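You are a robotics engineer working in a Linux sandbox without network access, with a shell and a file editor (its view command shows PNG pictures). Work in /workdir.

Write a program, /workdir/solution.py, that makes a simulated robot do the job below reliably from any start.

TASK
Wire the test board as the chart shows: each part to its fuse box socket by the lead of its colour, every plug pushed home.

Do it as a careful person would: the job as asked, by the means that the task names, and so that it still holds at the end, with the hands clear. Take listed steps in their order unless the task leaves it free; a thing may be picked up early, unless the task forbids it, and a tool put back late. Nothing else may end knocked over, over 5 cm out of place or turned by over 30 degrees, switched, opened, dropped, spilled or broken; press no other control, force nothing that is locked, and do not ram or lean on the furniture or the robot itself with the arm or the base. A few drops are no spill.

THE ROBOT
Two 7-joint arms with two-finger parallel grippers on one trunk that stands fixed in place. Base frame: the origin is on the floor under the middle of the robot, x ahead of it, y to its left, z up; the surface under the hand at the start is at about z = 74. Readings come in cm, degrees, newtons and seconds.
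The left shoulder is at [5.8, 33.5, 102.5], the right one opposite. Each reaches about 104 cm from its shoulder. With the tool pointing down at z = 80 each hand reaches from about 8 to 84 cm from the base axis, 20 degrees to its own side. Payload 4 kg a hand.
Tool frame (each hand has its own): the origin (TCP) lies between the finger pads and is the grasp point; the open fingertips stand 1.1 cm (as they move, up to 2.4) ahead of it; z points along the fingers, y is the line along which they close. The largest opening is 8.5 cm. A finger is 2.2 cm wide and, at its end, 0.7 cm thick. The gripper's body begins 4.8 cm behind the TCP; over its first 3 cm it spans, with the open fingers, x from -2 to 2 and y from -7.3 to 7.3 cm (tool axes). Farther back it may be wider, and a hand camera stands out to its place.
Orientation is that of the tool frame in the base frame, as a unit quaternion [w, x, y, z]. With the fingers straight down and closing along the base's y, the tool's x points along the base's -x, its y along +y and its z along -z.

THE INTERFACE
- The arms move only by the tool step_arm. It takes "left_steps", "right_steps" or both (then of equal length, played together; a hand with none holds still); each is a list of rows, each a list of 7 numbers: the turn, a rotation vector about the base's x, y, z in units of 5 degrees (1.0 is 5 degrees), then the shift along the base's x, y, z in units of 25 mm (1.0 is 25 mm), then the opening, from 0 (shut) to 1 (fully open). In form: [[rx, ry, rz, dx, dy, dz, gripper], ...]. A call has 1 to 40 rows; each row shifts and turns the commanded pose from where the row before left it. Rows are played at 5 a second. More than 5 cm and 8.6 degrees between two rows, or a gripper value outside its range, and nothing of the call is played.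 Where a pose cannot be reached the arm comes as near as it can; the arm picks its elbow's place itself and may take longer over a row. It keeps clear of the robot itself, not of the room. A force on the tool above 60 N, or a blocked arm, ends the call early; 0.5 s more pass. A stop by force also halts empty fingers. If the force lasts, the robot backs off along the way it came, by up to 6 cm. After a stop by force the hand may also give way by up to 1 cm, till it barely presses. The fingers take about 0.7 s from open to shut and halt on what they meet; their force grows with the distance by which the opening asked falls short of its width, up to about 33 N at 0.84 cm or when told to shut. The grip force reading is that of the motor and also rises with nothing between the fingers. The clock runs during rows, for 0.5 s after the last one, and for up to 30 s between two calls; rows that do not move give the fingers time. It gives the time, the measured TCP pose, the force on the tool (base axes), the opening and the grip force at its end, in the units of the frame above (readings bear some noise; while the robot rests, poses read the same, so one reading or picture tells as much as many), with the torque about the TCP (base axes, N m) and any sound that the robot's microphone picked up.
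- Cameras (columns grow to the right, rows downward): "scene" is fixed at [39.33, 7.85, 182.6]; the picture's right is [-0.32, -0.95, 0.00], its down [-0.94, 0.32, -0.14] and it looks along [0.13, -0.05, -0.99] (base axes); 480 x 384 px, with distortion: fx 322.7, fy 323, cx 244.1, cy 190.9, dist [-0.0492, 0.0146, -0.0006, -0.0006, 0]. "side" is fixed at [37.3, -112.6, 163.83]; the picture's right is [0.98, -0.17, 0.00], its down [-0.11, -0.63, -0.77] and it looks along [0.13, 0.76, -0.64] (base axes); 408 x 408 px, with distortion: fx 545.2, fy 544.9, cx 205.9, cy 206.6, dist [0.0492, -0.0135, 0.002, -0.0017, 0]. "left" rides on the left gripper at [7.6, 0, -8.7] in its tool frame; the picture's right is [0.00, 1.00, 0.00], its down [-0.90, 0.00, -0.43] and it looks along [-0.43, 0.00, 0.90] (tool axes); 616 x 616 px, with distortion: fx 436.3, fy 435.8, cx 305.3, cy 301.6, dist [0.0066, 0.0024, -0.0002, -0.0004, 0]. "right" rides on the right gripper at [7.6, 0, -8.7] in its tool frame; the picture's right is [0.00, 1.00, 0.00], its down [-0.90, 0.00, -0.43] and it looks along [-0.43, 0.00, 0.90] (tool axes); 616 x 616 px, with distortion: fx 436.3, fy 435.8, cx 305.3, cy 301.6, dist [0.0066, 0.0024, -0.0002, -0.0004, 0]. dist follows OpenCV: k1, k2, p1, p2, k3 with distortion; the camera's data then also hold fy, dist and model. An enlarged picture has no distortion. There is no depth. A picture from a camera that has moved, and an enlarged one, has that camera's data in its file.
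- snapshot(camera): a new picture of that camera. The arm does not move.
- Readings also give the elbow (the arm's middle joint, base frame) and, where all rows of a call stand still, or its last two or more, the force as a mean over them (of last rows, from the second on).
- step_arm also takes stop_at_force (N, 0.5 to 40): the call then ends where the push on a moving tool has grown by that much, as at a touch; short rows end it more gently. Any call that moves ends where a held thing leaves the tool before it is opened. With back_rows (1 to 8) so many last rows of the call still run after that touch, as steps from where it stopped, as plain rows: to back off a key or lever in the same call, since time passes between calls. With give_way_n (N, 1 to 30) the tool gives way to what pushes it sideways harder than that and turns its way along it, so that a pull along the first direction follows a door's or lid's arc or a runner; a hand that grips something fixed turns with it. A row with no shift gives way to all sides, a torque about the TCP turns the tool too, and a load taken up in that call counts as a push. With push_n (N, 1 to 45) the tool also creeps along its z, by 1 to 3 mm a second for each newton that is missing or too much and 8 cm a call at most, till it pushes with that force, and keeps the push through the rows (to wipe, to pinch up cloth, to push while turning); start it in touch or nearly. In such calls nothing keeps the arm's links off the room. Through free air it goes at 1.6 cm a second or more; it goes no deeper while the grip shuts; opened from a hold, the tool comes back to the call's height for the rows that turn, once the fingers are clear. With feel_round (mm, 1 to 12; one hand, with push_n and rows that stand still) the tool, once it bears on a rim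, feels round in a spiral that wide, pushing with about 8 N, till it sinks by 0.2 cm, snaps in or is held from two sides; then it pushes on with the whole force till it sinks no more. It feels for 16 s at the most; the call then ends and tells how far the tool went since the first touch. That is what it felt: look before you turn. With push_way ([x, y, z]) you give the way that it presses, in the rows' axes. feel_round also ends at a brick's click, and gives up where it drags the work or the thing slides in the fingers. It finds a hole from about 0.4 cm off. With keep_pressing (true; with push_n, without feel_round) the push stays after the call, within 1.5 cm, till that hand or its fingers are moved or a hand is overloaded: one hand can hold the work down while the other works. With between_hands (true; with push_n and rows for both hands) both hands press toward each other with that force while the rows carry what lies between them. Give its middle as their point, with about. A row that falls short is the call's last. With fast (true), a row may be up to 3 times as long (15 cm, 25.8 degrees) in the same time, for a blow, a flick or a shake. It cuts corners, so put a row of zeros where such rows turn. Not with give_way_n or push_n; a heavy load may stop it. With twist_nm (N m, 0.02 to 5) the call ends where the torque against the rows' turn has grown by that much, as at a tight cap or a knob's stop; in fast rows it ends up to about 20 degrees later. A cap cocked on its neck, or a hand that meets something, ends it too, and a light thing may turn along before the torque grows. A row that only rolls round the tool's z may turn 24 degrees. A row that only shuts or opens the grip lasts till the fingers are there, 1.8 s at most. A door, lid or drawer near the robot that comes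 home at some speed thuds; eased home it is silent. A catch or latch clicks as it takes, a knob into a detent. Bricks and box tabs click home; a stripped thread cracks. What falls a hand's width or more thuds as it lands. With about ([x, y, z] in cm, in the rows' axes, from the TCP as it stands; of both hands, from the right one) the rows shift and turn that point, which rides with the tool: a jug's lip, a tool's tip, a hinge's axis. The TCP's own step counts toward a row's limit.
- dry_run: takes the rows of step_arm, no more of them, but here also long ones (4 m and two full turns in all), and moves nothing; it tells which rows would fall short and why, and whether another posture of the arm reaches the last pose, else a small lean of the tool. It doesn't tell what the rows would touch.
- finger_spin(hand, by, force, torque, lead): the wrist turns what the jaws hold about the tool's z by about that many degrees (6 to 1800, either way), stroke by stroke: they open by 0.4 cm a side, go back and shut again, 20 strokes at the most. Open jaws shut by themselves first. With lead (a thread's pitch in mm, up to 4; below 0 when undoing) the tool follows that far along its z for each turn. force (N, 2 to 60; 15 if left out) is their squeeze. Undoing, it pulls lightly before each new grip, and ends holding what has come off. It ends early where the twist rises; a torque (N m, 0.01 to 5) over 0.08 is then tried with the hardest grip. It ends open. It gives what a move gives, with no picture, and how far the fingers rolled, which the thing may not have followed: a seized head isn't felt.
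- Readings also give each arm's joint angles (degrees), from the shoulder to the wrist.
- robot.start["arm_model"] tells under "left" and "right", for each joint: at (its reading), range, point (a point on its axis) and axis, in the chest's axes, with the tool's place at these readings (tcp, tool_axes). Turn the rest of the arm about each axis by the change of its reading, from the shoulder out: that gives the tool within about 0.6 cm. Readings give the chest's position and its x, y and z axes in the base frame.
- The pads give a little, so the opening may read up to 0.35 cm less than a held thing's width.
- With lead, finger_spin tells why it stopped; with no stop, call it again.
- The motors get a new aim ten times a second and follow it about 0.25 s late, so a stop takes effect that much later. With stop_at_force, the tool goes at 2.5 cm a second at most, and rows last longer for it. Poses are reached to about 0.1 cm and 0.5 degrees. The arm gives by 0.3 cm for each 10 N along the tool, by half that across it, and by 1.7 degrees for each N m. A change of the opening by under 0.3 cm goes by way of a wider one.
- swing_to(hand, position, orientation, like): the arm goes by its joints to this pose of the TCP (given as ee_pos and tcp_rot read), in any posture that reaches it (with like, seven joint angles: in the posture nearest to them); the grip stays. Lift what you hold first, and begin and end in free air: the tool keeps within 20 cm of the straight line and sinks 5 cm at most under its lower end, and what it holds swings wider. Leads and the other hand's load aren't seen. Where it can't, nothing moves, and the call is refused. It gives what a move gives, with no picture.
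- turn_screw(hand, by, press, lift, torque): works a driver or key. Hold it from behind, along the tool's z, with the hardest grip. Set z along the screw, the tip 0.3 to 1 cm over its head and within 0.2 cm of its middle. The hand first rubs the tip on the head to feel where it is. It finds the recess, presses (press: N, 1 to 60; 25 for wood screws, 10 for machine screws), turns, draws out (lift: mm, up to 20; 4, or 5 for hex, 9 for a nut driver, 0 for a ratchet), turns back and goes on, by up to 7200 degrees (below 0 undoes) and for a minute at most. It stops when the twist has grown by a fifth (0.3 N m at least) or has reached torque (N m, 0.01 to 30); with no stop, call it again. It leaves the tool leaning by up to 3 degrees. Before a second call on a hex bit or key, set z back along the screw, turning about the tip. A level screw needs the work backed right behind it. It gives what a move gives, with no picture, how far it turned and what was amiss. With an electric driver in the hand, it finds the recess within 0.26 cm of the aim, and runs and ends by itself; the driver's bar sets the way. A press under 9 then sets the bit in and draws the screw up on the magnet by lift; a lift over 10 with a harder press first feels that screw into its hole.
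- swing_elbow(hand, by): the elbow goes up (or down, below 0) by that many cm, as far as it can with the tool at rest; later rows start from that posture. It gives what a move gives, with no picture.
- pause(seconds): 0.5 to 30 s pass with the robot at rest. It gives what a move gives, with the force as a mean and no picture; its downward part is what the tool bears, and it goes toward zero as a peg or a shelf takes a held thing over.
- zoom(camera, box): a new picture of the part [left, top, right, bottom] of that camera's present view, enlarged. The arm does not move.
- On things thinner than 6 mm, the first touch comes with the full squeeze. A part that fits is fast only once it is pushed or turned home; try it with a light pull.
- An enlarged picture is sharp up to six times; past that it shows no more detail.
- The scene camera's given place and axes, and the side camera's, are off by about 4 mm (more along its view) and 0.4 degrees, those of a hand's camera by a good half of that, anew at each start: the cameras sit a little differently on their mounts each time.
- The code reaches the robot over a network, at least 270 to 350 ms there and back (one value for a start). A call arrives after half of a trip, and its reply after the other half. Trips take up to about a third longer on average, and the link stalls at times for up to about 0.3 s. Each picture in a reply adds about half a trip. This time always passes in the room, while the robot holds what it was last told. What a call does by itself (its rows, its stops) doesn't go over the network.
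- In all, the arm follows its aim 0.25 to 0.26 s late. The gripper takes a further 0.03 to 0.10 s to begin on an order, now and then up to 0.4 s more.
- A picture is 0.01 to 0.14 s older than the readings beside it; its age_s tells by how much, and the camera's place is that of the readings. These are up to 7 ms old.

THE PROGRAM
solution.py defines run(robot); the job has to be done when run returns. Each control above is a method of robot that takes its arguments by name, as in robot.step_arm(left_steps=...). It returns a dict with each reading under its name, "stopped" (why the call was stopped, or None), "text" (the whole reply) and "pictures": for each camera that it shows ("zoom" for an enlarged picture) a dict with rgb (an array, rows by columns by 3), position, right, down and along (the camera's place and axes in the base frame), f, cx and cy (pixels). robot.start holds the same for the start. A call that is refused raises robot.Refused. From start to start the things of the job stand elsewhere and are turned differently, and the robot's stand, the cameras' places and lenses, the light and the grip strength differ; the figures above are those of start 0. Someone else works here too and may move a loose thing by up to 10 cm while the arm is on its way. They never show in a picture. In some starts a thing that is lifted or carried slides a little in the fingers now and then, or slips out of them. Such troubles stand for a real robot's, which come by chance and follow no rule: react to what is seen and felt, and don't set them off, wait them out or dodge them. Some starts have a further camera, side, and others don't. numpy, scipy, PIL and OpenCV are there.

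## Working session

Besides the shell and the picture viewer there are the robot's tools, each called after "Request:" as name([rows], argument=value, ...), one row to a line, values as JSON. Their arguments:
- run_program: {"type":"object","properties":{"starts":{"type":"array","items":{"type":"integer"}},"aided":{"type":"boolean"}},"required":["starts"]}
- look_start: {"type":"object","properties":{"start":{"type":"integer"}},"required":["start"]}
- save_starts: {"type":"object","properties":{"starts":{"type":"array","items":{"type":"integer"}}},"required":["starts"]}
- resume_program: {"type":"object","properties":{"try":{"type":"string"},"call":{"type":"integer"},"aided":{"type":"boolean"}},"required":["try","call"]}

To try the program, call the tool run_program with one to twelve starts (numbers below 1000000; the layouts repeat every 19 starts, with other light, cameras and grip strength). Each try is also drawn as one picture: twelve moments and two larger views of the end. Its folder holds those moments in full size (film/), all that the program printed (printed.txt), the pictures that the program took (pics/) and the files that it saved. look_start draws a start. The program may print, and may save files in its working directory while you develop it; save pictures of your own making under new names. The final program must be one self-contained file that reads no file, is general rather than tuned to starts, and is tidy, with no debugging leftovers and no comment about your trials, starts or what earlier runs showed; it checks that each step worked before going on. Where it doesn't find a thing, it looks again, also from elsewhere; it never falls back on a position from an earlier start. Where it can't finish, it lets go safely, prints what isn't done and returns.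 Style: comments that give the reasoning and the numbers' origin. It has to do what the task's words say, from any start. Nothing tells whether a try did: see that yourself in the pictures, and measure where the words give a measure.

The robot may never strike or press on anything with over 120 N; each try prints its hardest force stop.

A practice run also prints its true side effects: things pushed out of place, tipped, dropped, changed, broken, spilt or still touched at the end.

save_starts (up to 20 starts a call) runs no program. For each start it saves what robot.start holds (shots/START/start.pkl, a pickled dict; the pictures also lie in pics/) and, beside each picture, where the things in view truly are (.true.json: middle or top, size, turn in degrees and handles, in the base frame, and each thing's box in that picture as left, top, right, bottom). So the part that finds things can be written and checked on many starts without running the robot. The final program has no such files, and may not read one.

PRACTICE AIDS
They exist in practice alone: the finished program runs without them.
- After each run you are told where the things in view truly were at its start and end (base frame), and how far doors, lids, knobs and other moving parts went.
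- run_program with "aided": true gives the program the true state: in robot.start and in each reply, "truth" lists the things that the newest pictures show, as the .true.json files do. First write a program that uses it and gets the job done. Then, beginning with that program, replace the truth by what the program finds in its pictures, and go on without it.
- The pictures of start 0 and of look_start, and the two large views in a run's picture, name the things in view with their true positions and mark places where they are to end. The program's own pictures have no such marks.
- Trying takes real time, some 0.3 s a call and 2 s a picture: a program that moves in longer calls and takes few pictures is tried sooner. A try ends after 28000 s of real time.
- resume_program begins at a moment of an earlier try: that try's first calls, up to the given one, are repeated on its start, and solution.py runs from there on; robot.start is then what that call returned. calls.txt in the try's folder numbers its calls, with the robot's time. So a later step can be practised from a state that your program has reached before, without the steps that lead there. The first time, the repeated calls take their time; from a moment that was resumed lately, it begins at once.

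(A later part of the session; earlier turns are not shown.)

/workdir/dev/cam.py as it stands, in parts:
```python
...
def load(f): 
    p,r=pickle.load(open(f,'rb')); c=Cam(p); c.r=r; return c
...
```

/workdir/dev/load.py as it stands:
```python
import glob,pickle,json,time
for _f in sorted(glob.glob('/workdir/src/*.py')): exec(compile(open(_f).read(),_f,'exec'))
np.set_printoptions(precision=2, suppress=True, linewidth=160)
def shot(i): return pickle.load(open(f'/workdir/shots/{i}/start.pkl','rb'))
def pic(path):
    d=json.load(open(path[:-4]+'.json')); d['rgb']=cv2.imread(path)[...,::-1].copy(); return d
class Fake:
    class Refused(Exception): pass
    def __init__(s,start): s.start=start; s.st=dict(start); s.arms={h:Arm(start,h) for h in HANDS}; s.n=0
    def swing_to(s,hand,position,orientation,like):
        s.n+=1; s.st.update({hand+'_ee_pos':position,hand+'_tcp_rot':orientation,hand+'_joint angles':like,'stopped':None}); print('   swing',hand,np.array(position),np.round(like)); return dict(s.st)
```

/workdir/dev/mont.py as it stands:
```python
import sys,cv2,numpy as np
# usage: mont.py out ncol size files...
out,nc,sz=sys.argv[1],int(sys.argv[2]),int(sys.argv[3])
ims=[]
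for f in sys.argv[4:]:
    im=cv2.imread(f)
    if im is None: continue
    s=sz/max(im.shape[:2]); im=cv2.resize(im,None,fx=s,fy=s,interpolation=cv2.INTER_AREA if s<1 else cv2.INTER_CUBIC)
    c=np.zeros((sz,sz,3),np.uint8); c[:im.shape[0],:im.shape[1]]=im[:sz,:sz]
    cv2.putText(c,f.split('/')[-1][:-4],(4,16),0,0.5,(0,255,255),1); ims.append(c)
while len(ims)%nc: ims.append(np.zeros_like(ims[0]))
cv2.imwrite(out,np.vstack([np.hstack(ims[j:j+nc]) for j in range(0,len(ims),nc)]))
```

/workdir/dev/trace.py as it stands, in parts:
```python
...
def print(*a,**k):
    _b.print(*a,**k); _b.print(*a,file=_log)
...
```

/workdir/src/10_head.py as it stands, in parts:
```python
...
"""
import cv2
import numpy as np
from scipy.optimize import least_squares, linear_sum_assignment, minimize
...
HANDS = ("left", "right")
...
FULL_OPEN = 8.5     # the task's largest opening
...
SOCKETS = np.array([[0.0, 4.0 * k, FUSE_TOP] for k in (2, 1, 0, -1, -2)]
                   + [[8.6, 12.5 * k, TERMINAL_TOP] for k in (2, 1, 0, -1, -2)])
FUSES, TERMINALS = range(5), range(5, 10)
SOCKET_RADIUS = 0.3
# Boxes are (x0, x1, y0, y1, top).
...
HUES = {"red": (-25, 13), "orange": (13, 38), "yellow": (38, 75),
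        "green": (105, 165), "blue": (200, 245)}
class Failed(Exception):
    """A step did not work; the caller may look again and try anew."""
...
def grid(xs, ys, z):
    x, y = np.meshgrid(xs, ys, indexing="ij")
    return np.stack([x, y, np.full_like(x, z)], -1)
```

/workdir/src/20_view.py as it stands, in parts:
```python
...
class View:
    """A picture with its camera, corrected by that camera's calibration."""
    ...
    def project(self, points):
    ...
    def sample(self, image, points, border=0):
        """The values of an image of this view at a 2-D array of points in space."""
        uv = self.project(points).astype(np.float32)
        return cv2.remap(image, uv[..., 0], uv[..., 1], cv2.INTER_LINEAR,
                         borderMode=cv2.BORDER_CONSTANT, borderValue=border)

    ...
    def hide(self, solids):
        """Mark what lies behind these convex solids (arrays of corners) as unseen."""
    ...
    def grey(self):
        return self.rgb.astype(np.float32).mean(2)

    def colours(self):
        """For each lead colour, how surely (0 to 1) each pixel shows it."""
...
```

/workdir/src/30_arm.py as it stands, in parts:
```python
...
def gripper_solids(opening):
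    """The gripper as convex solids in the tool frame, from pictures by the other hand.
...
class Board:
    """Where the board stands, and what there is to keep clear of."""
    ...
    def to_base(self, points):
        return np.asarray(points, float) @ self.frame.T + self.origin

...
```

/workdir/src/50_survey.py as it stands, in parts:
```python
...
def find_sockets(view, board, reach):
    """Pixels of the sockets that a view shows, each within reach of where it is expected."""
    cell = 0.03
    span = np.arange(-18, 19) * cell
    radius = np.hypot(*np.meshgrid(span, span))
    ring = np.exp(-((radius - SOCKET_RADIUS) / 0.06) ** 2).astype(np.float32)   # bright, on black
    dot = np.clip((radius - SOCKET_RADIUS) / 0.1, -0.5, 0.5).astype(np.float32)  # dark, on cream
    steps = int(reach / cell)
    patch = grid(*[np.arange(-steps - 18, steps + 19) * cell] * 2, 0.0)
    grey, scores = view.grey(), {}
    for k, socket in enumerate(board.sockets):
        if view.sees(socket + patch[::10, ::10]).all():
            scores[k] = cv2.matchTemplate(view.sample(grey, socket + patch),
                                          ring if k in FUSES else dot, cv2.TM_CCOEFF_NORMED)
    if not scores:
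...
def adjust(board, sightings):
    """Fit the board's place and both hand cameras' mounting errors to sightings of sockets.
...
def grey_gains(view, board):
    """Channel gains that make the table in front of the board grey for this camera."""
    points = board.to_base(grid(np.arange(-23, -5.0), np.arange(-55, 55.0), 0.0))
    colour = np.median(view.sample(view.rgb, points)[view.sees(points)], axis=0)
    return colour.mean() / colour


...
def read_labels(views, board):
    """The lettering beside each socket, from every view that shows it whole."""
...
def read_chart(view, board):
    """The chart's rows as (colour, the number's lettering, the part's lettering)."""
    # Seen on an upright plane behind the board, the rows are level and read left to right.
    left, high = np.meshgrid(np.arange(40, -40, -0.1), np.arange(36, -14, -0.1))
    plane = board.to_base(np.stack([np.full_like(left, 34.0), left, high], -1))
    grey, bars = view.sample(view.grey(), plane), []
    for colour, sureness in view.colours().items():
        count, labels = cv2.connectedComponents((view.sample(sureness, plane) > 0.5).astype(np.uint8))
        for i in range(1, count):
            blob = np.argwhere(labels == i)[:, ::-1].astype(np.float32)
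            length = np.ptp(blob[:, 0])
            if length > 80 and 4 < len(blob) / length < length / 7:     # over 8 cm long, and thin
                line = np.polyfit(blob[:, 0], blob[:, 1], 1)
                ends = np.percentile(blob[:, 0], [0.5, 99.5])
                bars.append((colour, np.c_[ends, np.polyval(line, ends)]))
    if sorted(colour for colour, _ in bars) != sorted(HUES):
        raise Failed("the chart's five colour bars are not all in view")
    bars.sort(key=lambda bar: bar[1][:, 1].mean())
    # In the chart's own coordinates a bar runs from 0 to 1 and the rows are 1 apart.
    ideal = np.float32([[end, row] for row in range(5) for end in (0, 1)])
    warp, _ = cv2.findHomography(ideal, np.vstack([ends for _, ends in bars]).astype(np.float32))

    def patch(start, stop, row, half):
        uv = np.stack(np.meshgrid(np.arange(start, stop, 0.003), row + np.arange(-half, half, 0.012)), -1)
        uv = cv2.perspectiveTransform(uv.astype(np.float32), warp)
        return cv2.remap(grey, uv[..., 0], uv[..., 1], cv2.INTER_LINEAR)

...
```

Request:
run_program(starts=[1,11,17,2], aided=true)

```text
start 1: the program crashed; ended at 149 s after 50 calls; force stops 0; side effects: none; picture: runs/007_start1/film.png
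truly, at the start (base frame, cm): blue lead middle [42.7, 21.2, 74.3]; blue bullet plug middle [43.9, 38.3, 74.6], turned 176.0 degrees; blue bullet plug middle [41.6, 4.0, 74.6], turned -3.0 degrees; green lead middle [48.3, -19.7, 74.3]; green bullet plug middle [46.3, -2.6, 74.6], turned 7.0 degrees; green bullet plug middle [50.2, -36.7, 74.6], turned -174.0 degrees; orange lead middle [36.1, 10.5, 74.3]; orange bullet plug middle [36.1, 27.7, 74.6], turned 180.0 degrees; orange bullet plug middle [36.2, -6.7, 74.6], turned 1.0 degrees; yellow lead middle [49.4, 26.5, 74.3]; yellow bullet plug middle [52.2, 43.5, 74.6], turned 170.0 degrees; yellow bullet plug middle [46.8, 9.5, 74.6], turned -8.0 degrees; red lead middle [44.0, -28.2, 74.3]; red bullet plug middle [42.7, -11.1, 74.6], turned 5.0 degrees; red bullet plug middle [45.1, -45.3, 74.6], turned -177.0 degrees
truly, at the end (base frame, cm): blue lead middle [42.7, 21.2, 74.3]; blue bullet plug middle [43.9, 38.3, 74.6], turned 176.0 degrees; blue bullet plug middle [41.6, 4.0, 74.6], turned -3.0 degrees; green lead middle [48.3, -19.7, 74.3]; green bullet plug middle [46.3, -2.6, 74.6], turned 7.0 degrees; green bullet plug middle [50.2, -36.7, 74.6], turned -174.0 degrees; orange lead middle [36.1, 10.5, 74.3]; orange bullet plug middle [36.1, 27.7, 74.6], turned 180.0 degrees; orange bullet plug middle [36.2, -6.7, 74.6], turned 1.0 degrees; yellow lead middle [49.4, 26.5, 74.3]; yellow bullet plug middle [52.2, 43.5, 74.6], turned 170.0 degrees; yellow bullet plug middle [46.8, 9.5, 74.6], turned -8.0 degrees; red lead middle [44.0, -28.2, 74.3]; red bullet plug middle [42.7, -11.1, 74.6], turned 5.0 degrees; red bullet plug middle [45.1, -45.3, 74.6], turned -177.0 degrees
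board at [57.    0.03 74.17], turned 0.3 degrees; sockets fit to 0.12 px
looking at the chart again: the chart's lettering is not all in view
looking at the chart again: the chart's lettering is not all in view
looking at the chart again: the chart's lettering is not all in view
looking at the chart again: the chart's five colour bars are not all in view
Traceback (most recent call last):
  File "solution.py", line 820, in run
    print(survey(rig)); print(rig.fix, rig.gains)
          ~~~~~~^^^^^
  File "solution.py", line 787, in survey
    raise Failed("the chart could not be read")
<run_path>.Failed: the chart could not be read

start 11: the program crashed; ended at 110 s after 34 calls; force stops 0; side effects: none; picture: runs/007_start11/film.png
truly, at the start (base frame, cm): blue lead middle [35.8, 31.7, 74.4]; blue bullet plug middle [42.1, 47.6, 74.6], turned 159.0 degrees; blue bullet plug middle [32.7, 15.3, 74.6], turned 0.0 degrees; green lead middle [37.5, -10.6, 74.3]; green bullet plug middle [38.6, 6.5, 74.6], turned -3.0 degrees; green bullet plug middle [36.3, -27.8, 74.6], turned 175.0 degrees; orange lead middle [26.0, 26.2, 74.3]; orange bullet plug middle [25.4, 43.3, 74.6], turned -178.0 degrees; orange bullet plug middle [26.8, 9.0, 74.6], turned 3.0 degrees; yellow lead middle [36.2, 33.7, 74.3]; yellow bullet plug middle [36.6, 50.7, 74.6], turned 166.0 degrees; yellow bullet plug middle [40.0, 17.1, 74.6], turned 19.0 degrees; red lead middle [29.4, -13.4, 74.3]; red bullet plug middle [30.6, 3.7, 74.6], turned -4.0 degrees; red bullet plug middle [28.0, -30.6, 74.6], turned 175.0 degrees
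truly, at the end (base frame, cm): blue lead middle [35.8, 31.7, 74.4]; blue bullet plug middle [42.1, 47.6, 74.6], turned 159.0 degrees; blue bullet plug middle [32.7, 15.3, 74.6], turned 0.0 degrees; green lead middle [37.5, -10.6, 74.3]; green bullet plug middle [38.6, 6.5, 74.6], turned -3.0 degrees; green bullet plug middle [36.3, -27.8, 74.6], turned 175.0 degrees; orange lead middle [26.0, 26.2, 74.3]; orange bullet plug middle [25.4, 43.3, 74.6], turned -178.0 degrees; orange bullet plug middle [26.8, 9.0, 74.6], turned 3.0 degrees; yellow lead middle [36.2, 33.7, 74.3]; yellow bullet plug middle [36.6, 50.7, 74.6], turned 166.0 degrees; yellow bullet plug middle [40.0, 17.1, 74.6], turned 19.0 degrees; red lead middle [29.4, -13.4, 74.3]; red bullet plug middle [30.6, 3.7, 74.6], turned -4.0 degrees; red bullet plug middle [28.0, -30.6, 74.6], turned 175.0 degrees
board at [46.87  9.89 73.97], turned -0.1 degrees; sockets fit to 0.20 px
looking at the chart again: the chart's lettering is not all in view
looking at the chart again: the chart's lettering is not all in view
looking at the chart again: the chart's five colour bars are not all in view
looking at the chart again: the chart's lettering is not all in view
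Traceback (most recent call last):
  File "solution.py", line 820, in run
    print(survey(rig)); print(rig.fix, rig.gains)
          ~~~~~~^^^^^
  File "solution.py", line 787, in survey
    raise Failed("the chart could not be read")
<run_path>.Failed: the chart could not be read

start 17: the program crashed; ended at 144 s after 45 calls; force stops 0; side effects: none; picture: runs/007_start17/film.png
truly, at the start (base frame, cm): blue lead middle [60.8, 7.4, 74.3]; blue bullet plug middle [60.4, 24.6, 74.6], turned -176.0 degrees; blue bullet plug middle [61.3, -9.7, 74.6], turned 2.0 degrees; green lead middle [57.4, -27.0, 74.3]; green bullet plug middle [56.3, -9.8, 74.6], turned 4.0 degrees; green bullet plug middle [58.4, -44.1, 74.6], turned -177.0 degrees; orange lead middle [49.9, 18.4, 74.3]; orange bullet plug middle [50.7, 35.6, 74.6], turned 177.0 degrees; orange bullet plug middle [49.1, 1.3, 74.6], turned -2.0 degrees; yellow lead middle [60.5, 20.6, 74.3]; yellow bullet plug middle [62.6, 37.6, 74.6], turned 172.0 degrees; yellow bullet plug middle [58.6, 3.5, 74.6], turned -6.0 degrees; red lead middle [47.8, -24.7, 74.3]; red bullet plug middle [49.3, -7.6, 74.6], turned -5.0 degrees; red bullet plug middle [46.2, -41.8, 74.6], turned 174.0 degrees
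truly, at the end (base frame, cm): blue lead middle [60.8, 7.4, 74.3]; blue bullet plug middle [60.4, 24.6, 74.6], turned -176.0 degrees; blue bullet plug middle [61.3, -9.7, 74.6], turned 2.0 degrees; green lead middle [57.4, -27.0, 74.3]; green bullet plug middle [56.3, -9.8, 74.6], turned 4.0 degrees; green bullet plug middle [58.4, -44.1, 74.6], turned -177.0 degrees; orange lead middle [49.9, 18.4, 74.3]; orange bullet plug middle [50.7, 35.6, 74.6], turned 177.0 degrees; orange bullet plug middle [49.1, 1.3, 74.6], turned -2.0 degrees; yellow lead middle [60.5, 20.6, 74.3]; yellow bullet plug middle [62.6, 37.6, 74.6], turned 172.0 degrees; yellow bullet plug middle [58.6, 3.5, 74.6], turned -6.0 degrees; red lead middle [47.8, -24.7, 74.3]; red bullet plug middle [49.3, -7.6, 74.6], turned -5.0 degrees; red bullet plug middle [46.2, -41.8, 74.6], turned 174.0 degrees
board at [67.04 -4.85 74.25], turned 0.3 degrees; sockets fit to 0.11 px
looking at the chart again: the chart's lettering is not all in view
looking at the chart again: the chart's lettering is not all in view
looking at the chart again: the chart's lettering is not all in view
looking at the chart again: the chart's lettering is not all in view
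Traceback (most recent call last):
  File "solution.py", line 820, in run
    print(survey(rig)); print(rig.fix, rig.gains)
          ~~~~~~^^^^^
  File "solution.py", line 787, in survey
    raise Failed("the chart could not be read")
<run_path>.Failed: the chart could not be read

start 2: the program crashed; ended at 110 s after 35 calls; force stops 0; side effects: none; picture: runs/007_start2/film.png
truly, at the start (base frame, cm): blue lead middle [40.5, 9.6, 74.6]; blue bullet plug middle [50.1, 23.4, 74.7], turned 134.0 degrees; blue bullet plug middle [36.8, -6.6, 74.6], turned -1.0 degrees; green lead middle [44.9, -36.9, 74.3]; green bullet plug middle [42.2, -20.0, 74.6], turned 10.0 degrees; green bullet plug middle [47.5, -53.9, 74.6], turned -172.0 degrees; orange lead middle [38.0, 21.2, 74.3]; orange bullet plug middle [37.5, 38.2, 74.6], turned -177.0 degrees; orange bullet plug middle [39.6, 4.3, 74.6], turned 10.0 degrees; yellow lead middle [45.6, 10.7, 74.3]; yellow bullet plug middle [45.3, 27.9, 74.6], turned -178.0 degrees; yellow bullet plug middle [46.3, -6.5, 74.6], turned 3.0 degrees; red lead middle [38.7, -36.6, 74.3]; red bullet plug middle [37.1, -19.6, 74.6], turned 6.0 degrees; red bullet plug middle [40.1, -53.8, 74.6], turned -175.0 degrees; wiring chart middle [88.4, -2.2, 87.3], turned -92.0 degrees
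truly, at the end (base frame, cm): blue lead middle [40.5, 9.6, 74.6]; blue bullet plug middle [50.1, 23.4, 74.7], turned 134.0 degrees; blue bullet plug middle [36.8, -6.6, 74.6], turned -1.0 degrees; green lead middle [44.9, -36.9, 74.3]; green bullet plug middle [42.2, -20.0, 74.6], turned 10.0 degrees; green bullet plug middle [47.5, -53.9, 74.6], turned -172.0 degrees; orange lead middle [38.0, 21.2, 74.3]; orange bullet plug middle [37.5, 38.2, 74.6], turned -177.0 degrees; orange bullet plug middle [39.6, 4.3, 74.6], turned 10.0 degrees; yellow lead middle [45.6, 10.7, 74.3]; yellow bullet plug middle [45.3, 27.9, 74.6], turned -178.0 degrees; yellow bullet plug middle [46.3, -6.5, 74.6], turned 3.0 degrees; red lead middle [38.7, -36.6, 74.3]; red bullet plug middle [37.1, -19.6, 74.6], turned 6.0 degrees; red bullet plug middle [40.1, -53.8, 74.6], turned -175.0 degrees
board at [51.91 -9.84 74.21], turned -0.1 degrees; sockets fit to 0.12 px
looking at the chart again: the chart's five colour bars are not all in view
looking at the chart again: the chart's lettering is not all in view
looking at the chart again: the chart's lettering is not all in view
looking at the chart again: the chart's lettering is not all in view
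Traceback (most recent call last):
  File "solution.py", line 820, in run
    print(survey(rig)); print(rig.fix, rig.gains)
          ~~~~~~^^^^^
  File "solution.py", line 787, in survey
    raise Failed("the chart could not be read")
<run_path>.Failed: the chart could not be read
```

```bash
cd /workdir; cat runs/007_start1/trace.txt | cut -c1-150; ls runs/007_start1/pics | head -40 | tr '\n' ' '
```

```text
       #1 t=8.3 swing  L [38.6, 44.21, 110.49] J [-34, 2, -32, 96, 20, 80, 141] w 8.53 F [1.1, 0.0, -0.4] dJ 2   
       #2 t=11.5 swing  L [35.98, 50.0, 104.04] J [-82, 15, -64, 100, 14, 74, 144] w 8.53 F [-0.3, -0.4, 0.9] dJ 2   
       #3 t=16.6 swing  R [35.97, -49.95, 103.98] J [-82, 14, -65, 100, 14, 74, 145] w 8.52 F [-0.8, -0.1, 0.8] dJ 1   
       #4 t=16.6 snaps scene    
       #5 t=23.3 swing  L [61.27, 10.19, 99.04] J [8, 51, -41, 46, 28, 93, 144] w 8.53 F [-0.1, 0.0, -0.3] dJ 2   
       #6 t=23.3 snaps left    
       #7 t=27.1 swing  L [60.35, 10.92, 96.16] J [13, 34, -34, 92, 58, 55, 129] w 8.53 F [0.3, -0.2, -0.4] dJ 1   
       #8 t=29.7 swing  L [59.64, 11.34, 94.14] J [11, 27, -25, 112, 82, 25, 118] w 8.53 F [0.1, 0.8, -0.3] dJ 0   
       #9 t=32.4 swing  L [58.95, 11.73, 92.06] J [6, 27, -13, 115, 105, -5, 109] w 8.53 F [0.3, -1.1, 0.2] dJ 1   
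       #10 t=34.9 swing  L [58.29, 12.27, 89.97] J [6, 32, -1, 104, 128, -34, 97] w 8.53 F [-0.8, 0.7, -0.4] dJ 1   
       #11 t=36.2 swing  L [58.26, 12.35, 89.73] J [7, 33, 0, 101, 131, -38, 95] w 8.53 F [0.1, -0.9, -0.4] dJ 0   
       #12 t=36.2 snaps left    
       #13 t=39.2 swing  L [59.5, 13.2, 90.73] J [5, 28, -10, 114, 106, -10, 102] w 8.53 F [0.4, 0.4, -0.7] dJ 2   
       #14 t=41.8 swing  L [60.68, 14.06, 91.59] J [11, 28, -18, 112, 80, 18, 106] w 8.53 F [-0.6, -0.1, -0.2] dJ 2   
       #15 t=44.4 swing  L [61.94, 14.84, 92.48] J [13, 35, -25, 93, 52, 48, 114] w 8.53 F [0.6, 0.7, 0.3] dJ 1   
       #16 t=47.1 swing  L [63.53, 15.99, 93.64] J [5, 50, -29, 55, 21, 82, 121] w 8.53 F [-0.5, 0.4, 0.8] dJ 0   
       #17 t=48.6 swing  L [63.84, 16.2, 93.9] J [3, 54, -28, 46, 14, 89, 123] w 8.53 F [-0.1, -0.3, -0.7] dJ 0   
       #18 t=48.6 snaps left    
       #19 t=54.0 swing  L [55.31, 4.25, 88.19] J [12, 43, -47, 106, 85, 52, 72] w 8.53 F [-0.6, 0.6, 0.7] dJ 2   
       #20 t=54.0 snaps left    
       #21 t=60.1 swing  L [35.99, 49.97, 103.98] J [-89, 34, -95, 100, 35, 85, 119] w 8.53 F [0.3, 0.7, 0.2] dJ 0   
       #22 t=65.2 swing  R [61.24, -9.82, 99.08] J [9, 51, -40, 46, 27, 93, 144] w 8.52 F [-0.5, 0.1, -0.9] dJ 0   
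       #23 t=65.2 snaps right    
       #24 t=68.9 swing  R [60.29, -10.48, 96.08] J [14, 34, -34, 92, 59, 56, 128] w 8.52 F [0.1, -0.1, 0.1] dJ 1   
       #25 t=71.6 swing  R [59.62, -11.02, 94.06] J [10, 27, -26, 112, 82, 26, 117] w 8.52 F [0.3, 0.9, -0.8] dJ 1   
       #26 t=74.2 swing  R [58.93, -11.46, 92.01] J [7, 27, -13, 115, 106, -5, 107] w 8.52 F [0.6, 1.2, 0.8] dJ 0   
       #27 t=76.7 swing  R [58.22, -11.91, 89.91] J [7, 32, -1, 104, 128, -33, 96] w 8.52 F [-0.2, -0.3, 0.2] dJ 0   
       #28 t=78.0 swing  R [58.14, -11.99, 89.67] J [8, 33, 0, 101, 131, -37, 95] w 8.52 F [1.4, 0.3, 0.0] dJ 0   
       #29 t=78.0 snaps right    
       #30 t=81.0 swing  R [59.41, -12.75, 90.64] J [6, 28, -9, 114, 108, -10, 99] w 8.52 F [-0.5, 0.3, 0.0] dJ 2   
       #31 t=83.6 swing  R [60.64, -13.59, 91.53] J [11, 29, -18, 112, 80, 19, 106] w 8.52 F [0.1, 0.2, -0.2] dJ 1   
       #32 t=86.2 swing  R [61.77, -14.39, 92.39] J [13, 35, -26, 92, 52, 49, 113] w 8.52 F [-0.7, 0.2, 0.6] dJ 0   
       #33 t=89.8 swing  R [63.36, -15.51, 93.79] J [5, 50, -30, 55, 22, 82, 120] w 8.52 F [1.3, -0.4, -0.1] dJ 1   
       #34 t=91.3 swing  R [63.72, -15.77, 93.98] J [3, 54, -29, 46, 14, 89, 122] w 8.52 F [0.6, -0.5, -0.4] dJ 0   
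       #35 t=91.3 snaps right    
       #36 t=97.3 swing  R [55.24, -3.82, 88.1] J [12, 43, -47, 106, 85, 52, 72] w 8.52 F [0.7, -0.7, 0.9] dJ 2   
       #37 t=97.3 snaps right    
       #38 t=103.4 swing  R [36.03, -50.07, 103.95] J [-89, 34, -95, 100, 35, 85, 119] w 8.52 F [-0.1, 0.2, -0.5] dJ 0   
board at [57.    0.03 74.17], turned 0.3 degrees; sockets fit to 0.12 px
       #39 t=109.3 swing  R [62.61, -3.58, 112.08] J [-2, 38, -71, 75, 67, 72, 119] w 8.52 F [0.7, -0.1, 0.6] dJ 4   
       #40 t=109.3 snaps right    
looking at the chart again: the chart's lettering is not all in view
       #41 t=115.4 swing  R [35.97, -49.98, 103.99] J [-89, 34, -95, 100, 34, 85, 119] w 8.52 F [-0.5, -0.4, -0.5] dJ 0   
       #42 t=120.3 swing  L [62.74, 3.93, 112.18] J [-2, 38, -71, 75, 67, 72, 119] w 8.53 F [0.6, 0.2, 0.3] dJ 4   
       #43 t=120.3 snaps left    
looking at the chart again: the chart's lettering is not all in view
       #44 t=126.4 swing  L [35.96, 50.02, 104.02] J [-89, 35, -95, 100, 35, 85, 119] w 8.53 F [-0.1, -0.5, 0.0] dJ 0   
       #45 t=131.2 swing  R [62.6, -6.92, 119.4] J [-4, 38, -76, 56, 58, 85, 142] w 8.52 F [0.0, 0.3, 0.0] dJ 3   
       #46 t=131.2 snaps right    
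looking at the chart again: the chart's lettering is not all in view
       #47 t=137.2 swing  R [35.98, -49.98, 103.95] J [-89, 34, -95, 100, 35, 84, 119] w 8.52 F [0.8, -0.2, -0.8] dJ 0   
       #48 t=142.2 swing  L [70.83, 5.04, 110.93] J [1, 50, -75, 51, 68, 81, 143] w 8.53 F [-0.1, 0.3, -0.2] dJ 4   
       #49 t=142.2 snaps left    
looking at the chart again: the chart's five colour bars are not all in view
       #50 t=148.3 swing  L [36.02, 49.95, 103.97] J [-89, 34, -95, 100, 34, 84, 120] w 8.53 F [-0.1, 0.2, 0.6] dJ 0   
000_left.json 000_left.png 000_right.json 000_right.png 000_scene.json 000_scene.png 000_side.json 000_side.png 006_scene.json 006_scene.png 009_left.json 009_left.png 017_left.json 017_left.png 025_left.json 025_left.png 028_left.json 028_left.png 033_right.json 033_right.png 041_right.json 041_right.png 049_right.json 049_right.png 052_right.json 052_right.png 057_right.json 057_right.png 061_left.json 061_left.png 065_right.json 065_right.png 069_left.json 069_left.png 
```

```bash
cd /workdir && python3 dev/mont.py v/m.png 3 500 runs/007_start1/pics/{009_left,017_left,025_left,028_left,057_right,065_right}.png
```

```text
(no output)
```

View /workdir/v/m.png

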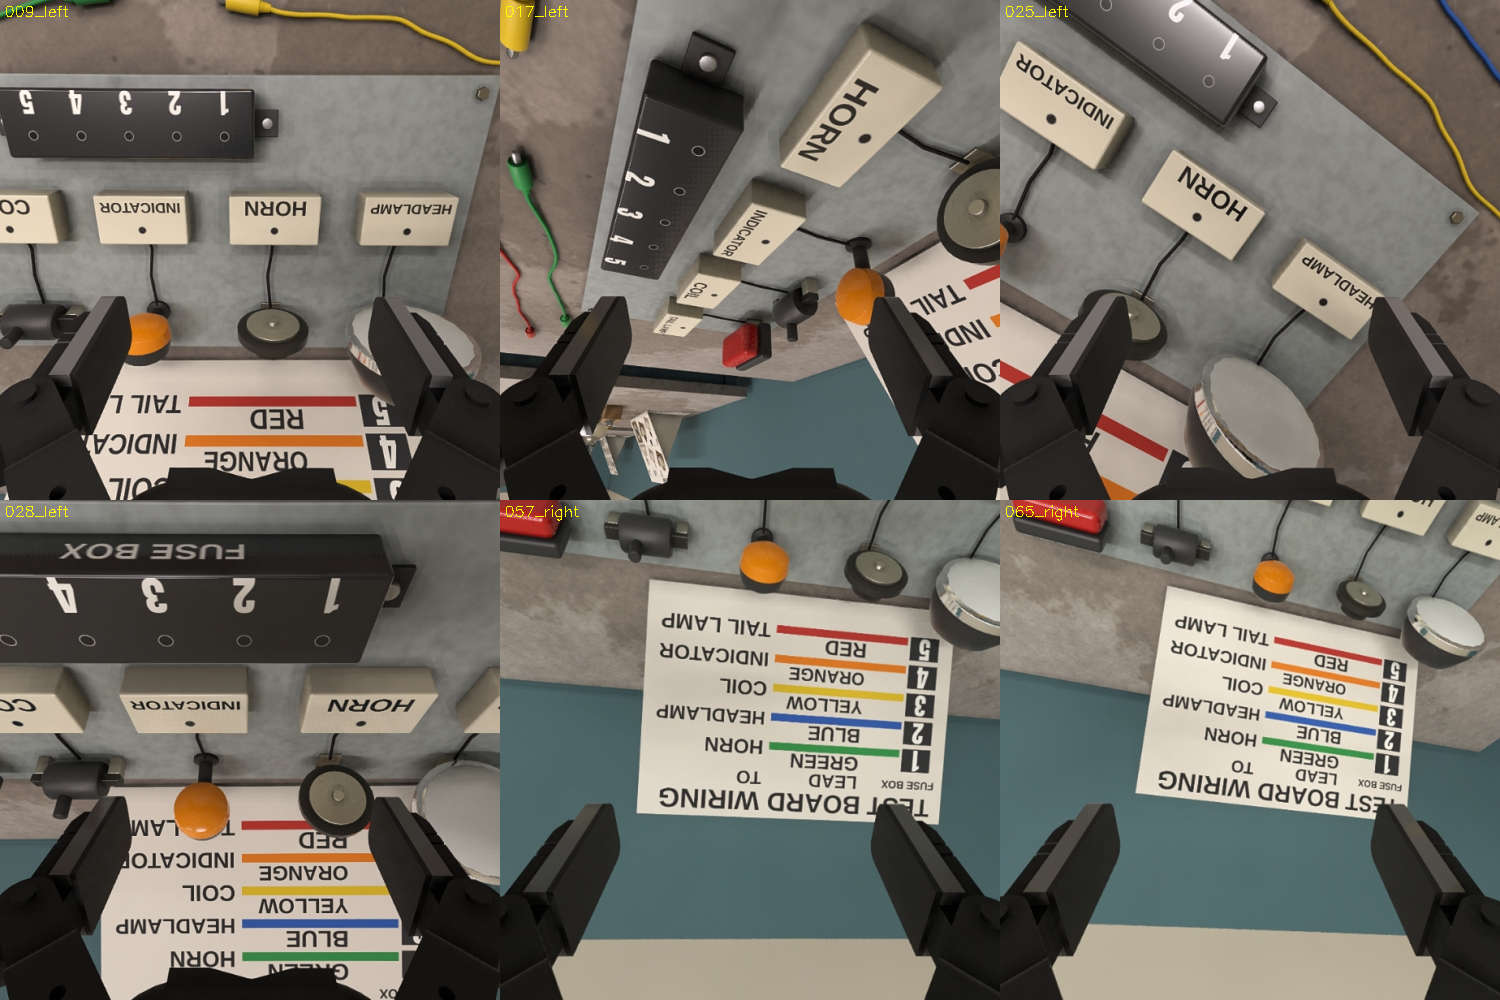

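```bash
cd /workdir && cat >> dev/load.py <<'EOF'
def loadp(path,fix=None,gains=None,hide=True):
    d=pickle.load(open(path,'rb')); cam=d['cam']
    v=View(d['pic'],(fix or {}).get(cam,np.zeros(6)),(gains or {}).get(cam,np.ones(3))); v.cam=cam; v.truth=d.get('truth'); v.state=st=d['state']
    if cam in HANDS:
        w,x,y,z=st[cam+'_tcp_rot']; v.tool=place,frame=np.array(st[cam+'_ee_pos']),Rotation.from_quat([x,y,z,w]).as_matrix()
        if hide:
            f,r=gripper_solids(min(st[cam+'_grip_width'],FULL_OPEN)); v.hide([s@frame.T+place for s in f+r[:5]])
    return v
def note(*a): print('   ',*a)
EOF
cat > /tmp/t2.py <<'EOF'
exec(open('/workdir/dev/load.py').read())
import sys
P=[]
_g=glyph
def glyph(patch,dark):
    r=_g(patch,dark); P.append((patch,r is not None)); return r
b=Board(57,0.03,74.17,0.005)
v=loadp('/workdir/runs/007_start1/p040.pkl'); v.gains=grey_gains(loadp('/workdir/runs/007_start1/p023.pkl'),b); print(v.gains)
try: read_chart(v,b)
except Failed as e: print(e)
print([ok for _,ok in P])
img=np.vstack([np.hstack([cv2.resize(P[2*i][0],(60,80)),P[2*i+1][0][:80]]) for i in range(5)])
P.clear()
vs=[loadp(f'/workdir/runs/007_start1/p{n:03d}.pkl') for n in (6,12,18,20,23,29,35,37)]
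L=read_labels(vs,b); print({k:len(x) for k,x in L.items()})
a=[cv2.resize(p,(100,100)) for p,ok in P if p.shape[1]<150]; c=[cv2.resize(p,(260,86)) for p,ok in P if p.shape[1]>=150]
def tile(l,n): 
    l=l+[l[0]*0]*(-len(l)%n); return np.vstack([np.hstack(l[i:i+n]) for i in range(0,len(l),n)])
parts=[img,tile(a,5),tile(c,3)]; H=max(p.shape[0] for p in parts)
cv2.imwrite('/workdir/v/m.png',np.hstack([np.pad(p,((0,H-p.shape[0]),(0,5))) for p in parts]))
EOF
python3 /tmp/t2.py
```

```text
[0.9  0.99 1.14]
the chart's five colour bars are not all in view
[]Traceback (most recent call last):
  File "/tmp/t2.py", line 12, in <module>
    img=np.vstack([np.hstack([cv2.resize(P[2*i][0],(60,80)),P[2*i+1][0][:80]]) for i in range(5)])
                                         ~^^^^^
IndexError: list index out of range
```

View /workdir/v/m.png

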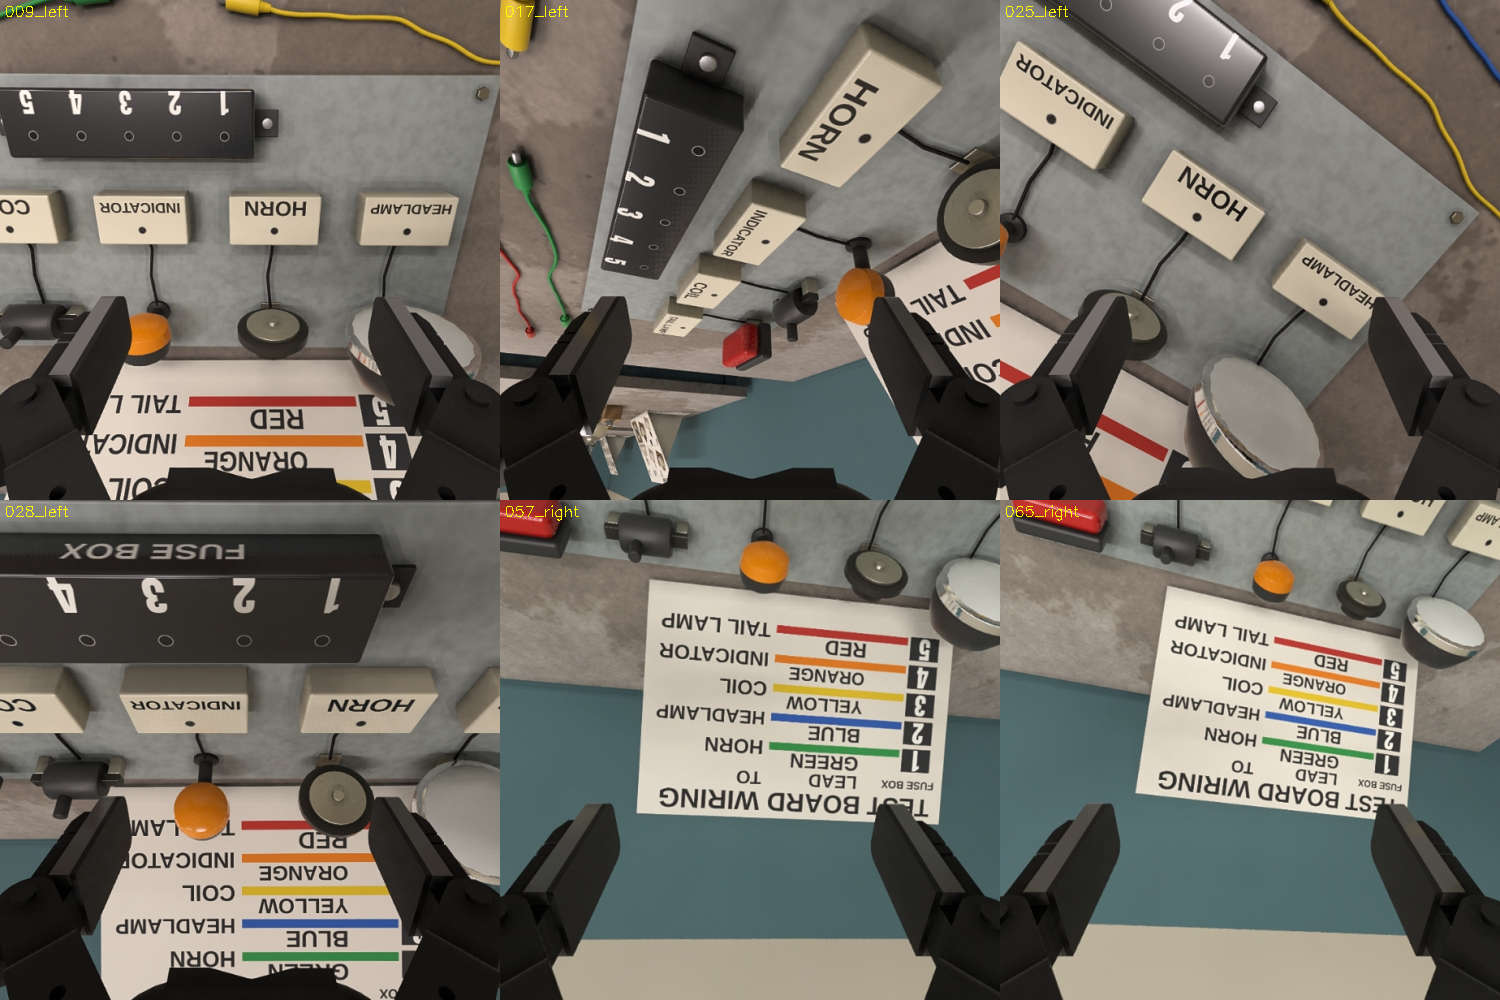

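```bash
cd /workdir && python3 - <<'EOF'
p='/workdir/src/50_survey.py'; s=open(p).read()
a=s.index("    grey, bars = view.sample(view.grey(), plane), []"); b=s.index("    # In the chart's own coordinates")
s=s[:a]+'''    grey, stripes = view.sample(view.grey(), plane), {colour: [] for colour in HUES}
    for colour, sureness in view.colours().items():
        count, labels, stats, _ = cv2.connectedComponentsWithStats(
            (view.sample(sureness, plane) > 0.5).astype(np.uint8))
        for i in range(1, count):
            length, area = stats[i, 2], stats[i, 4]
            if length > 80 and 4 < area / length < length / 7:      # over 8 cm long, and thin
                down, across = np.nonzero(labels == i)
                ends = np.percentile(across, [0.5, 99.5])
                stripes[colour].append((colour, np.c_[ends, np.polyval(np.polyfit(across, down, 1), ends)]))
    if not all(stripes.values()):
        raise Failed("the chart's five colour bars are not all in view")
    # The bars are the five stripes that lie closest together.
    bars = min(itertools.product(*stripes.values()), key=lambda five: np.std([e for _, e in five], axis=0).sum())
    bars = sorted(bars, key=lambda bar: bar[1][:, 1].mean())
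'''+s[b:]
open(p,'w').write(s)
p='/workdir/src/10_head.py'; s=open(p).read()
s=s.replace('import cv2\n','import itertools\n\nimport cv2\n')
open(p,'w').write(s)
EOF
python3 /tmp/t2.py
```

```text
[0.9  0.99 1.14]
the chart's lettering is not all in view
[False, True, False, True, False, True, False, True, False, True]
{0: 4, 1: 5, 2: 5, 3: 5, 4: 4, 5: 1, 6: 5, 7: 7, 8: 5, 9: 2}[ WARN:0@0.941] global loadsave.cpp:1063 imwrite_ Unsupported depth image for selected encoder is fallbacked to CV_8U.
```

View /workdir/v/m.png

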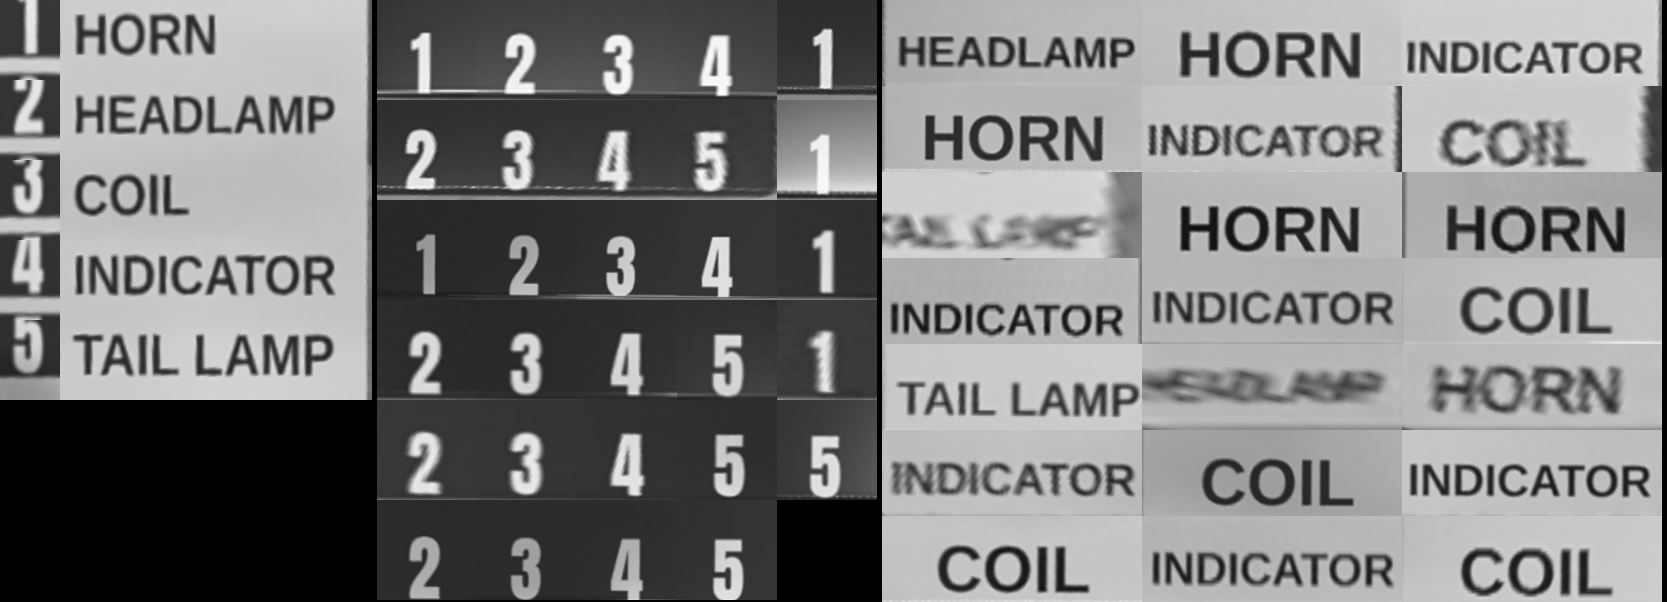

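```bash
cd /workdir && cat > /tmp/t3.py <<'EOF'
exec(open('/workdir/dev/load.py').read())
runs={1:(57,0.03,74.17,.005),11:(46.87,9.89,73.97,0),17:(67.04,-4.85,74.25,.005),2:(51.91,-9.84,74.21,0)}
data={}
for s,b in runs.items():
    b=Board(*b); fix={}
    fs=[f for f in sorted(glob.glob(f'/workdir/runs/007_start{s}/p*.pkl'))][1:9]
    for reach in (1.5,.4):
        vs=[loadp(f,fix) for f in fs]
        found=[(v.cam,v.picture,find_sockets(v,b,reach)) for v in vs]
        b,fix,miss=adjust(b,found)
    data[s]=(b,found); print(s,b.origin,miss,[len(f) for _,_,f in found]); print('   ',np.degrees(fix['left'][:3]),fix['left'][3:],np.degrees(fix['right'][:3]),fix['right'][3:])
spread=np.tile([0.004]*3+[0.25]*3,2)
def res(v):
    out=[v[:30]/1.0]; G=SOCKETS+v[:30].reshape(10,3)
    for i,(s,(b,found)) in enumerate(data.items()):
        w=v[30+15*i:45+15*i]; P=Board(w[0],w[1],74,w[2]).to_base(G); fx=dict(zip(HANDS,w[3:].reshape(2,6)))
        out.append(w[3:]/spread)
        for h,p,f in found:
            if f: out.append(((View(p,fx[h]).project(P[list(f)])-list(f.values()))/0.2).ravel())
    return np.concatenate(out)
x0=np.r_[np.zeros(30),np.concatenate([np.r_[b.origin[:2],b.yaw,np.zeros(12)] for b,_ in data.values()])]
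f=least_squares(res,x0,loss='soft_l1',x_scale='jac')
print(SOCKETS+f.x[:30].reshape(10,3)); print(np.median(np.abs(f.fun))*.2)
for i in range(4): print(f.x[30+15*i:33+15*i]*[1,1,57.3], f.x[33+15*i:45+15*i]*np.tile([57.3]*3+[1]*3,2))
EOF
python3 /tmp/t3.py
```

```text
1 [57.    0.03 74.17] 0.11627294639060892 [3, 5, 3, 2, 3, 5, 3, 3]
    [-0.04 -0.05  0.43] [-0.04  0.14 -0.43] [-0.05 -0.26  0.33] [-0.02 -0.01  0.29]
11 [46.87  9.89 73.97] 0.19472792546756068 [3, 7, 3, 2, 4, 4, 3, 3]
    [ 0.03  0.18 -0.08] [ 0.03 -0.2   0.16] [ 0.01 -0.02 -0.07] [-0.04 -0.28  0.48]
17 [67.04 -4.85 74.25] 0.10708008152738557 [3, 4, 3, 2, 3, 7, 3, 2]
    [-0.1  -0.26  0.35] [ 0.18  0.09 -0.02] [ 0.1  -0.27  0.26] [ 0.05  0.01 -0.01]
2 [51.91 -9.84 74.21] 0.12016110641192768 [3, 5, 3, 2, 3, 7, 3, 3]
    [ 0.06  0.13 -0.27] [-0.12 -0.22 -0.02] [-0.05  0.24 -0.15] [ 0.07  0.11 -0.15]
[[ -0.01   7.97   3.7 ]
 [  0.07   4.53   3.39]
 [  0.01  -0.05   3.73]
 [ -0.01  -4.04   3.67]
 [  0.01  -8.08   3.76]
 [  8.55  24.92   3.11]
 [  8.56  12.43   3.13]
 [  8.59  -0.06   3.13]
 [  8.61 -12.54   3.13]
 [  8.63 -25.02   3.11]]
0.095543453777168
[57.    0.11  0.24] [-0.09 -0.03  0.45 -0.04  0.13 -0.36 -0.06 -0.3   0.33 -0.02 -0.04  0.36]
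[46.9 10.  -0.1] [-0.02  0.21 -0.01  0.08 -0.09  0.06 -0.2  -0.1  -0.03 -0.02 -0.06  0.4 ]
[67.04 -4.76  0.21] [-0.24 -0.2   0.32  0.21  0.1   0.1   0.09 -0.29  0.19  0.06 -0.08  0.12]
[51.9  -9.77 -0.17] [ 0.05  0.09 -0.26 -0.14 -0.28  0.08 -0.06  0.23 -0.12  0.08  0.06 -0.06]
```

```bash
cd /workdir && cat > /tmp/t4.py <<'EOF'
exec(open('/workdir/dev/load.py').read())
runs={1:(57,0.03,74.17,.005),11:(46.87,9.89,73.97,0),17:(67.04,-4.85,74.25,.005),2:(51.91,-9.84,74.21,0)}
rows=[]
for s,b in runs.items():
    b=Board(*b); fix={}
    fs=[f for f in sorted(glob.glob(f'/workdir/runs/007_start{s}/p*.pkl'))][1:9]
    for reach in (1.5,.4):
        vs=[loadp(f,fix) for f in fs]
        found=[(v.cam,v.picture,find_sockets(v,b,reach)) for v in vs]
        b,fix,miss=adjust(b,found)
    print(s,[list(f) for _,_,f in found])
    if s in(1,11):
      for f,(_,_,fd) in zip(fs,found):
        v=loadp(f,fix); r=[]
        for k in range(10):
            p=v.sample(v.rgb,b.sockets[k]+grid(*[np.arange(-27,28)*.03]*2,0.)).copy()
            if k in fd: p[:3,:]=(0,255,0)
            r.append(p)
        rows.append(np.hstack(r))
img=np.hstack([np.vstack(rows[:8]),np.vstack(rows[8:])])
cv2.imwrite('/workdir/v/m.png',cv2.resize(img[...,::-1],None,fx=1.4,fy=1.4))
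EOF
python3 /tmp/t4.py
```

```text
1 [[5, 6, 7], [4, 6, 7, 8, 9], [5, 6, 7], [6, 7], [7, 8, 9], [0, 5, 6, 7, 8], [7, 8, 9], [6, 7, 8]]
11 [[5, 6, 7], [0, 2, 3, 6, 7, 8, 9], [5, 6, 7], [6, 7], [6, 7, 8, 9], [5, 6, 7, 8], [7, 8, 9], [6, 7, 8]]
17 [[5, 6, 7], [6, 7, 8, 9], [5, 6, 7], [6, 7], [7, 8, 9], [0, 1, 2, 5, 6, 7, 8], [7, 8, 9], [7, 8]]
2 [[5, 6, 7], [2, 6, 7, 8, 9], [5, 6, 7], [6, 7], [7, 8, 9], [0, 1, 2, 5, 6, 7, 8], [7, 8, 9], [6, 7, 8]]
```

View /workdir/v/m.png

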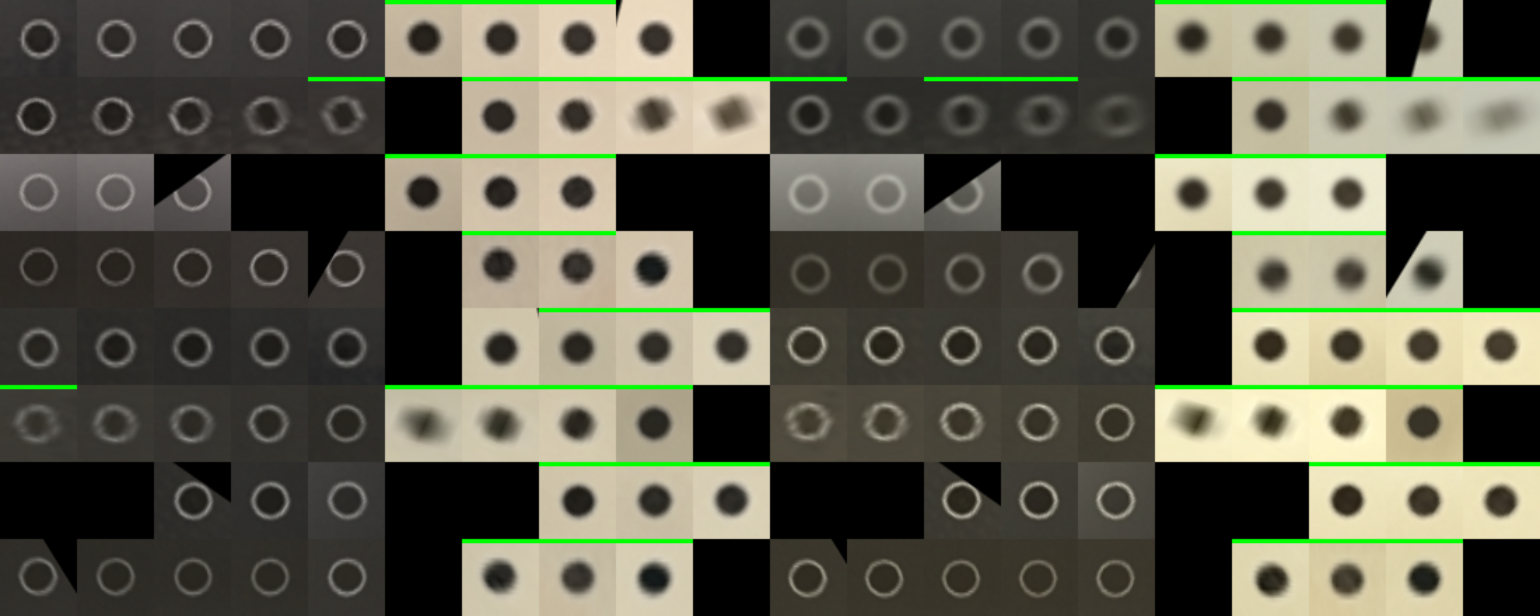

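```bash
cd /workdir && sed -i 's/^SOCKET_RADIUS = 0.3/RING_RADIUS, HOLE_RADIUS = 0.38, 0.34/' src/10_head.py && sed -i 's/radius - SOCKET_RADIUS) \/ 0.06/radius - RING_RADIUS) \/ 0.07/; s/(radius - SOCKET_RADIUS) \/ 0.1/(radius - HOLE_RADIUS) \/ 0.1/' src/50_survey.py && python3 /tmp/t3.py
```

```text
1 [57.    0.03 74.16] 0.14564019353747426 [8, 9, 5, 6, 8, 9, 5, 7]
    [-0.15 -0.03  0.44] [-0.04  0.18 -0.41] [-0.09 -0.3   0.35] [-0.03  0.01  0.3 ]
11 [46.86  9.88 73.98] 0.25024491736152754 [8, 9, 5, 6, 9, 9, 5, 7]
    [ 0.21  0.03 -0.09] [-0.07 -0.3   0.09] [ 0.04  0.04 -0.1 ] [-0.02 -0.29  0.46]
17 [67.05 -4.86 74.23] 0.17185593250371767 [7, 9, 6, 6, 7, 9, 6, 6]
    [-0.24 -0.29  0.25] [0.13 0.18 0.03] [ 0.03 -0.28  0.2 ] [0.02 0.03 0.01]
2 [51.91 -9.85 74.19] 0.21624523428513953 [8, 9, 5, 6, 8, 9, 5, 7]
    [-0.09  0.22 -0.31] [-0.07 -0.16  0.04] [-0.11  0.19 -0.15] [ 0.03  0.13 -0.11]
[[  0.01   7.99   3.73]
 [  0.01   3.99   3.73]
 [  0.01  -0.     3.74]
 [  0.01  -3.99   3.74]
 [  0.01  -7.98   3.73]
 [  8.59  24.96   3.12]
 [  8.59  12.47   3.14]
 [  8.59   0.     3.14]
 [  8.6  -12.47   3.12]
 [  8.59 -24.96   3.08]]
0.14038779758240594
[56.99  0.03  0.37] [-0.14 -0.02  0.46 -0.04  0.15 -0.33 -0.06 -0.34  0.34 -0.04 -0.04  0.37]
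[46.88  9.85 -0.06] [-0.07  0.01 -0.11 -0.11 -0.06  0.01 -0.26 -0.02 -0.13 -0.06 -0.05  0.41]
[67.04 -4.85  0.28] [-0.18 -0.26  0.3   0.14  0.06  0.14  0.12 -0.32  0.17  0.03 -0.1   0.14]
[51.9  -9.85 -0.09] [-0.04  0.23 -0.29 -0.07 -0.23  0.13 -0.04  0.14 -0.16  0.03  0.05 -0.02]
```

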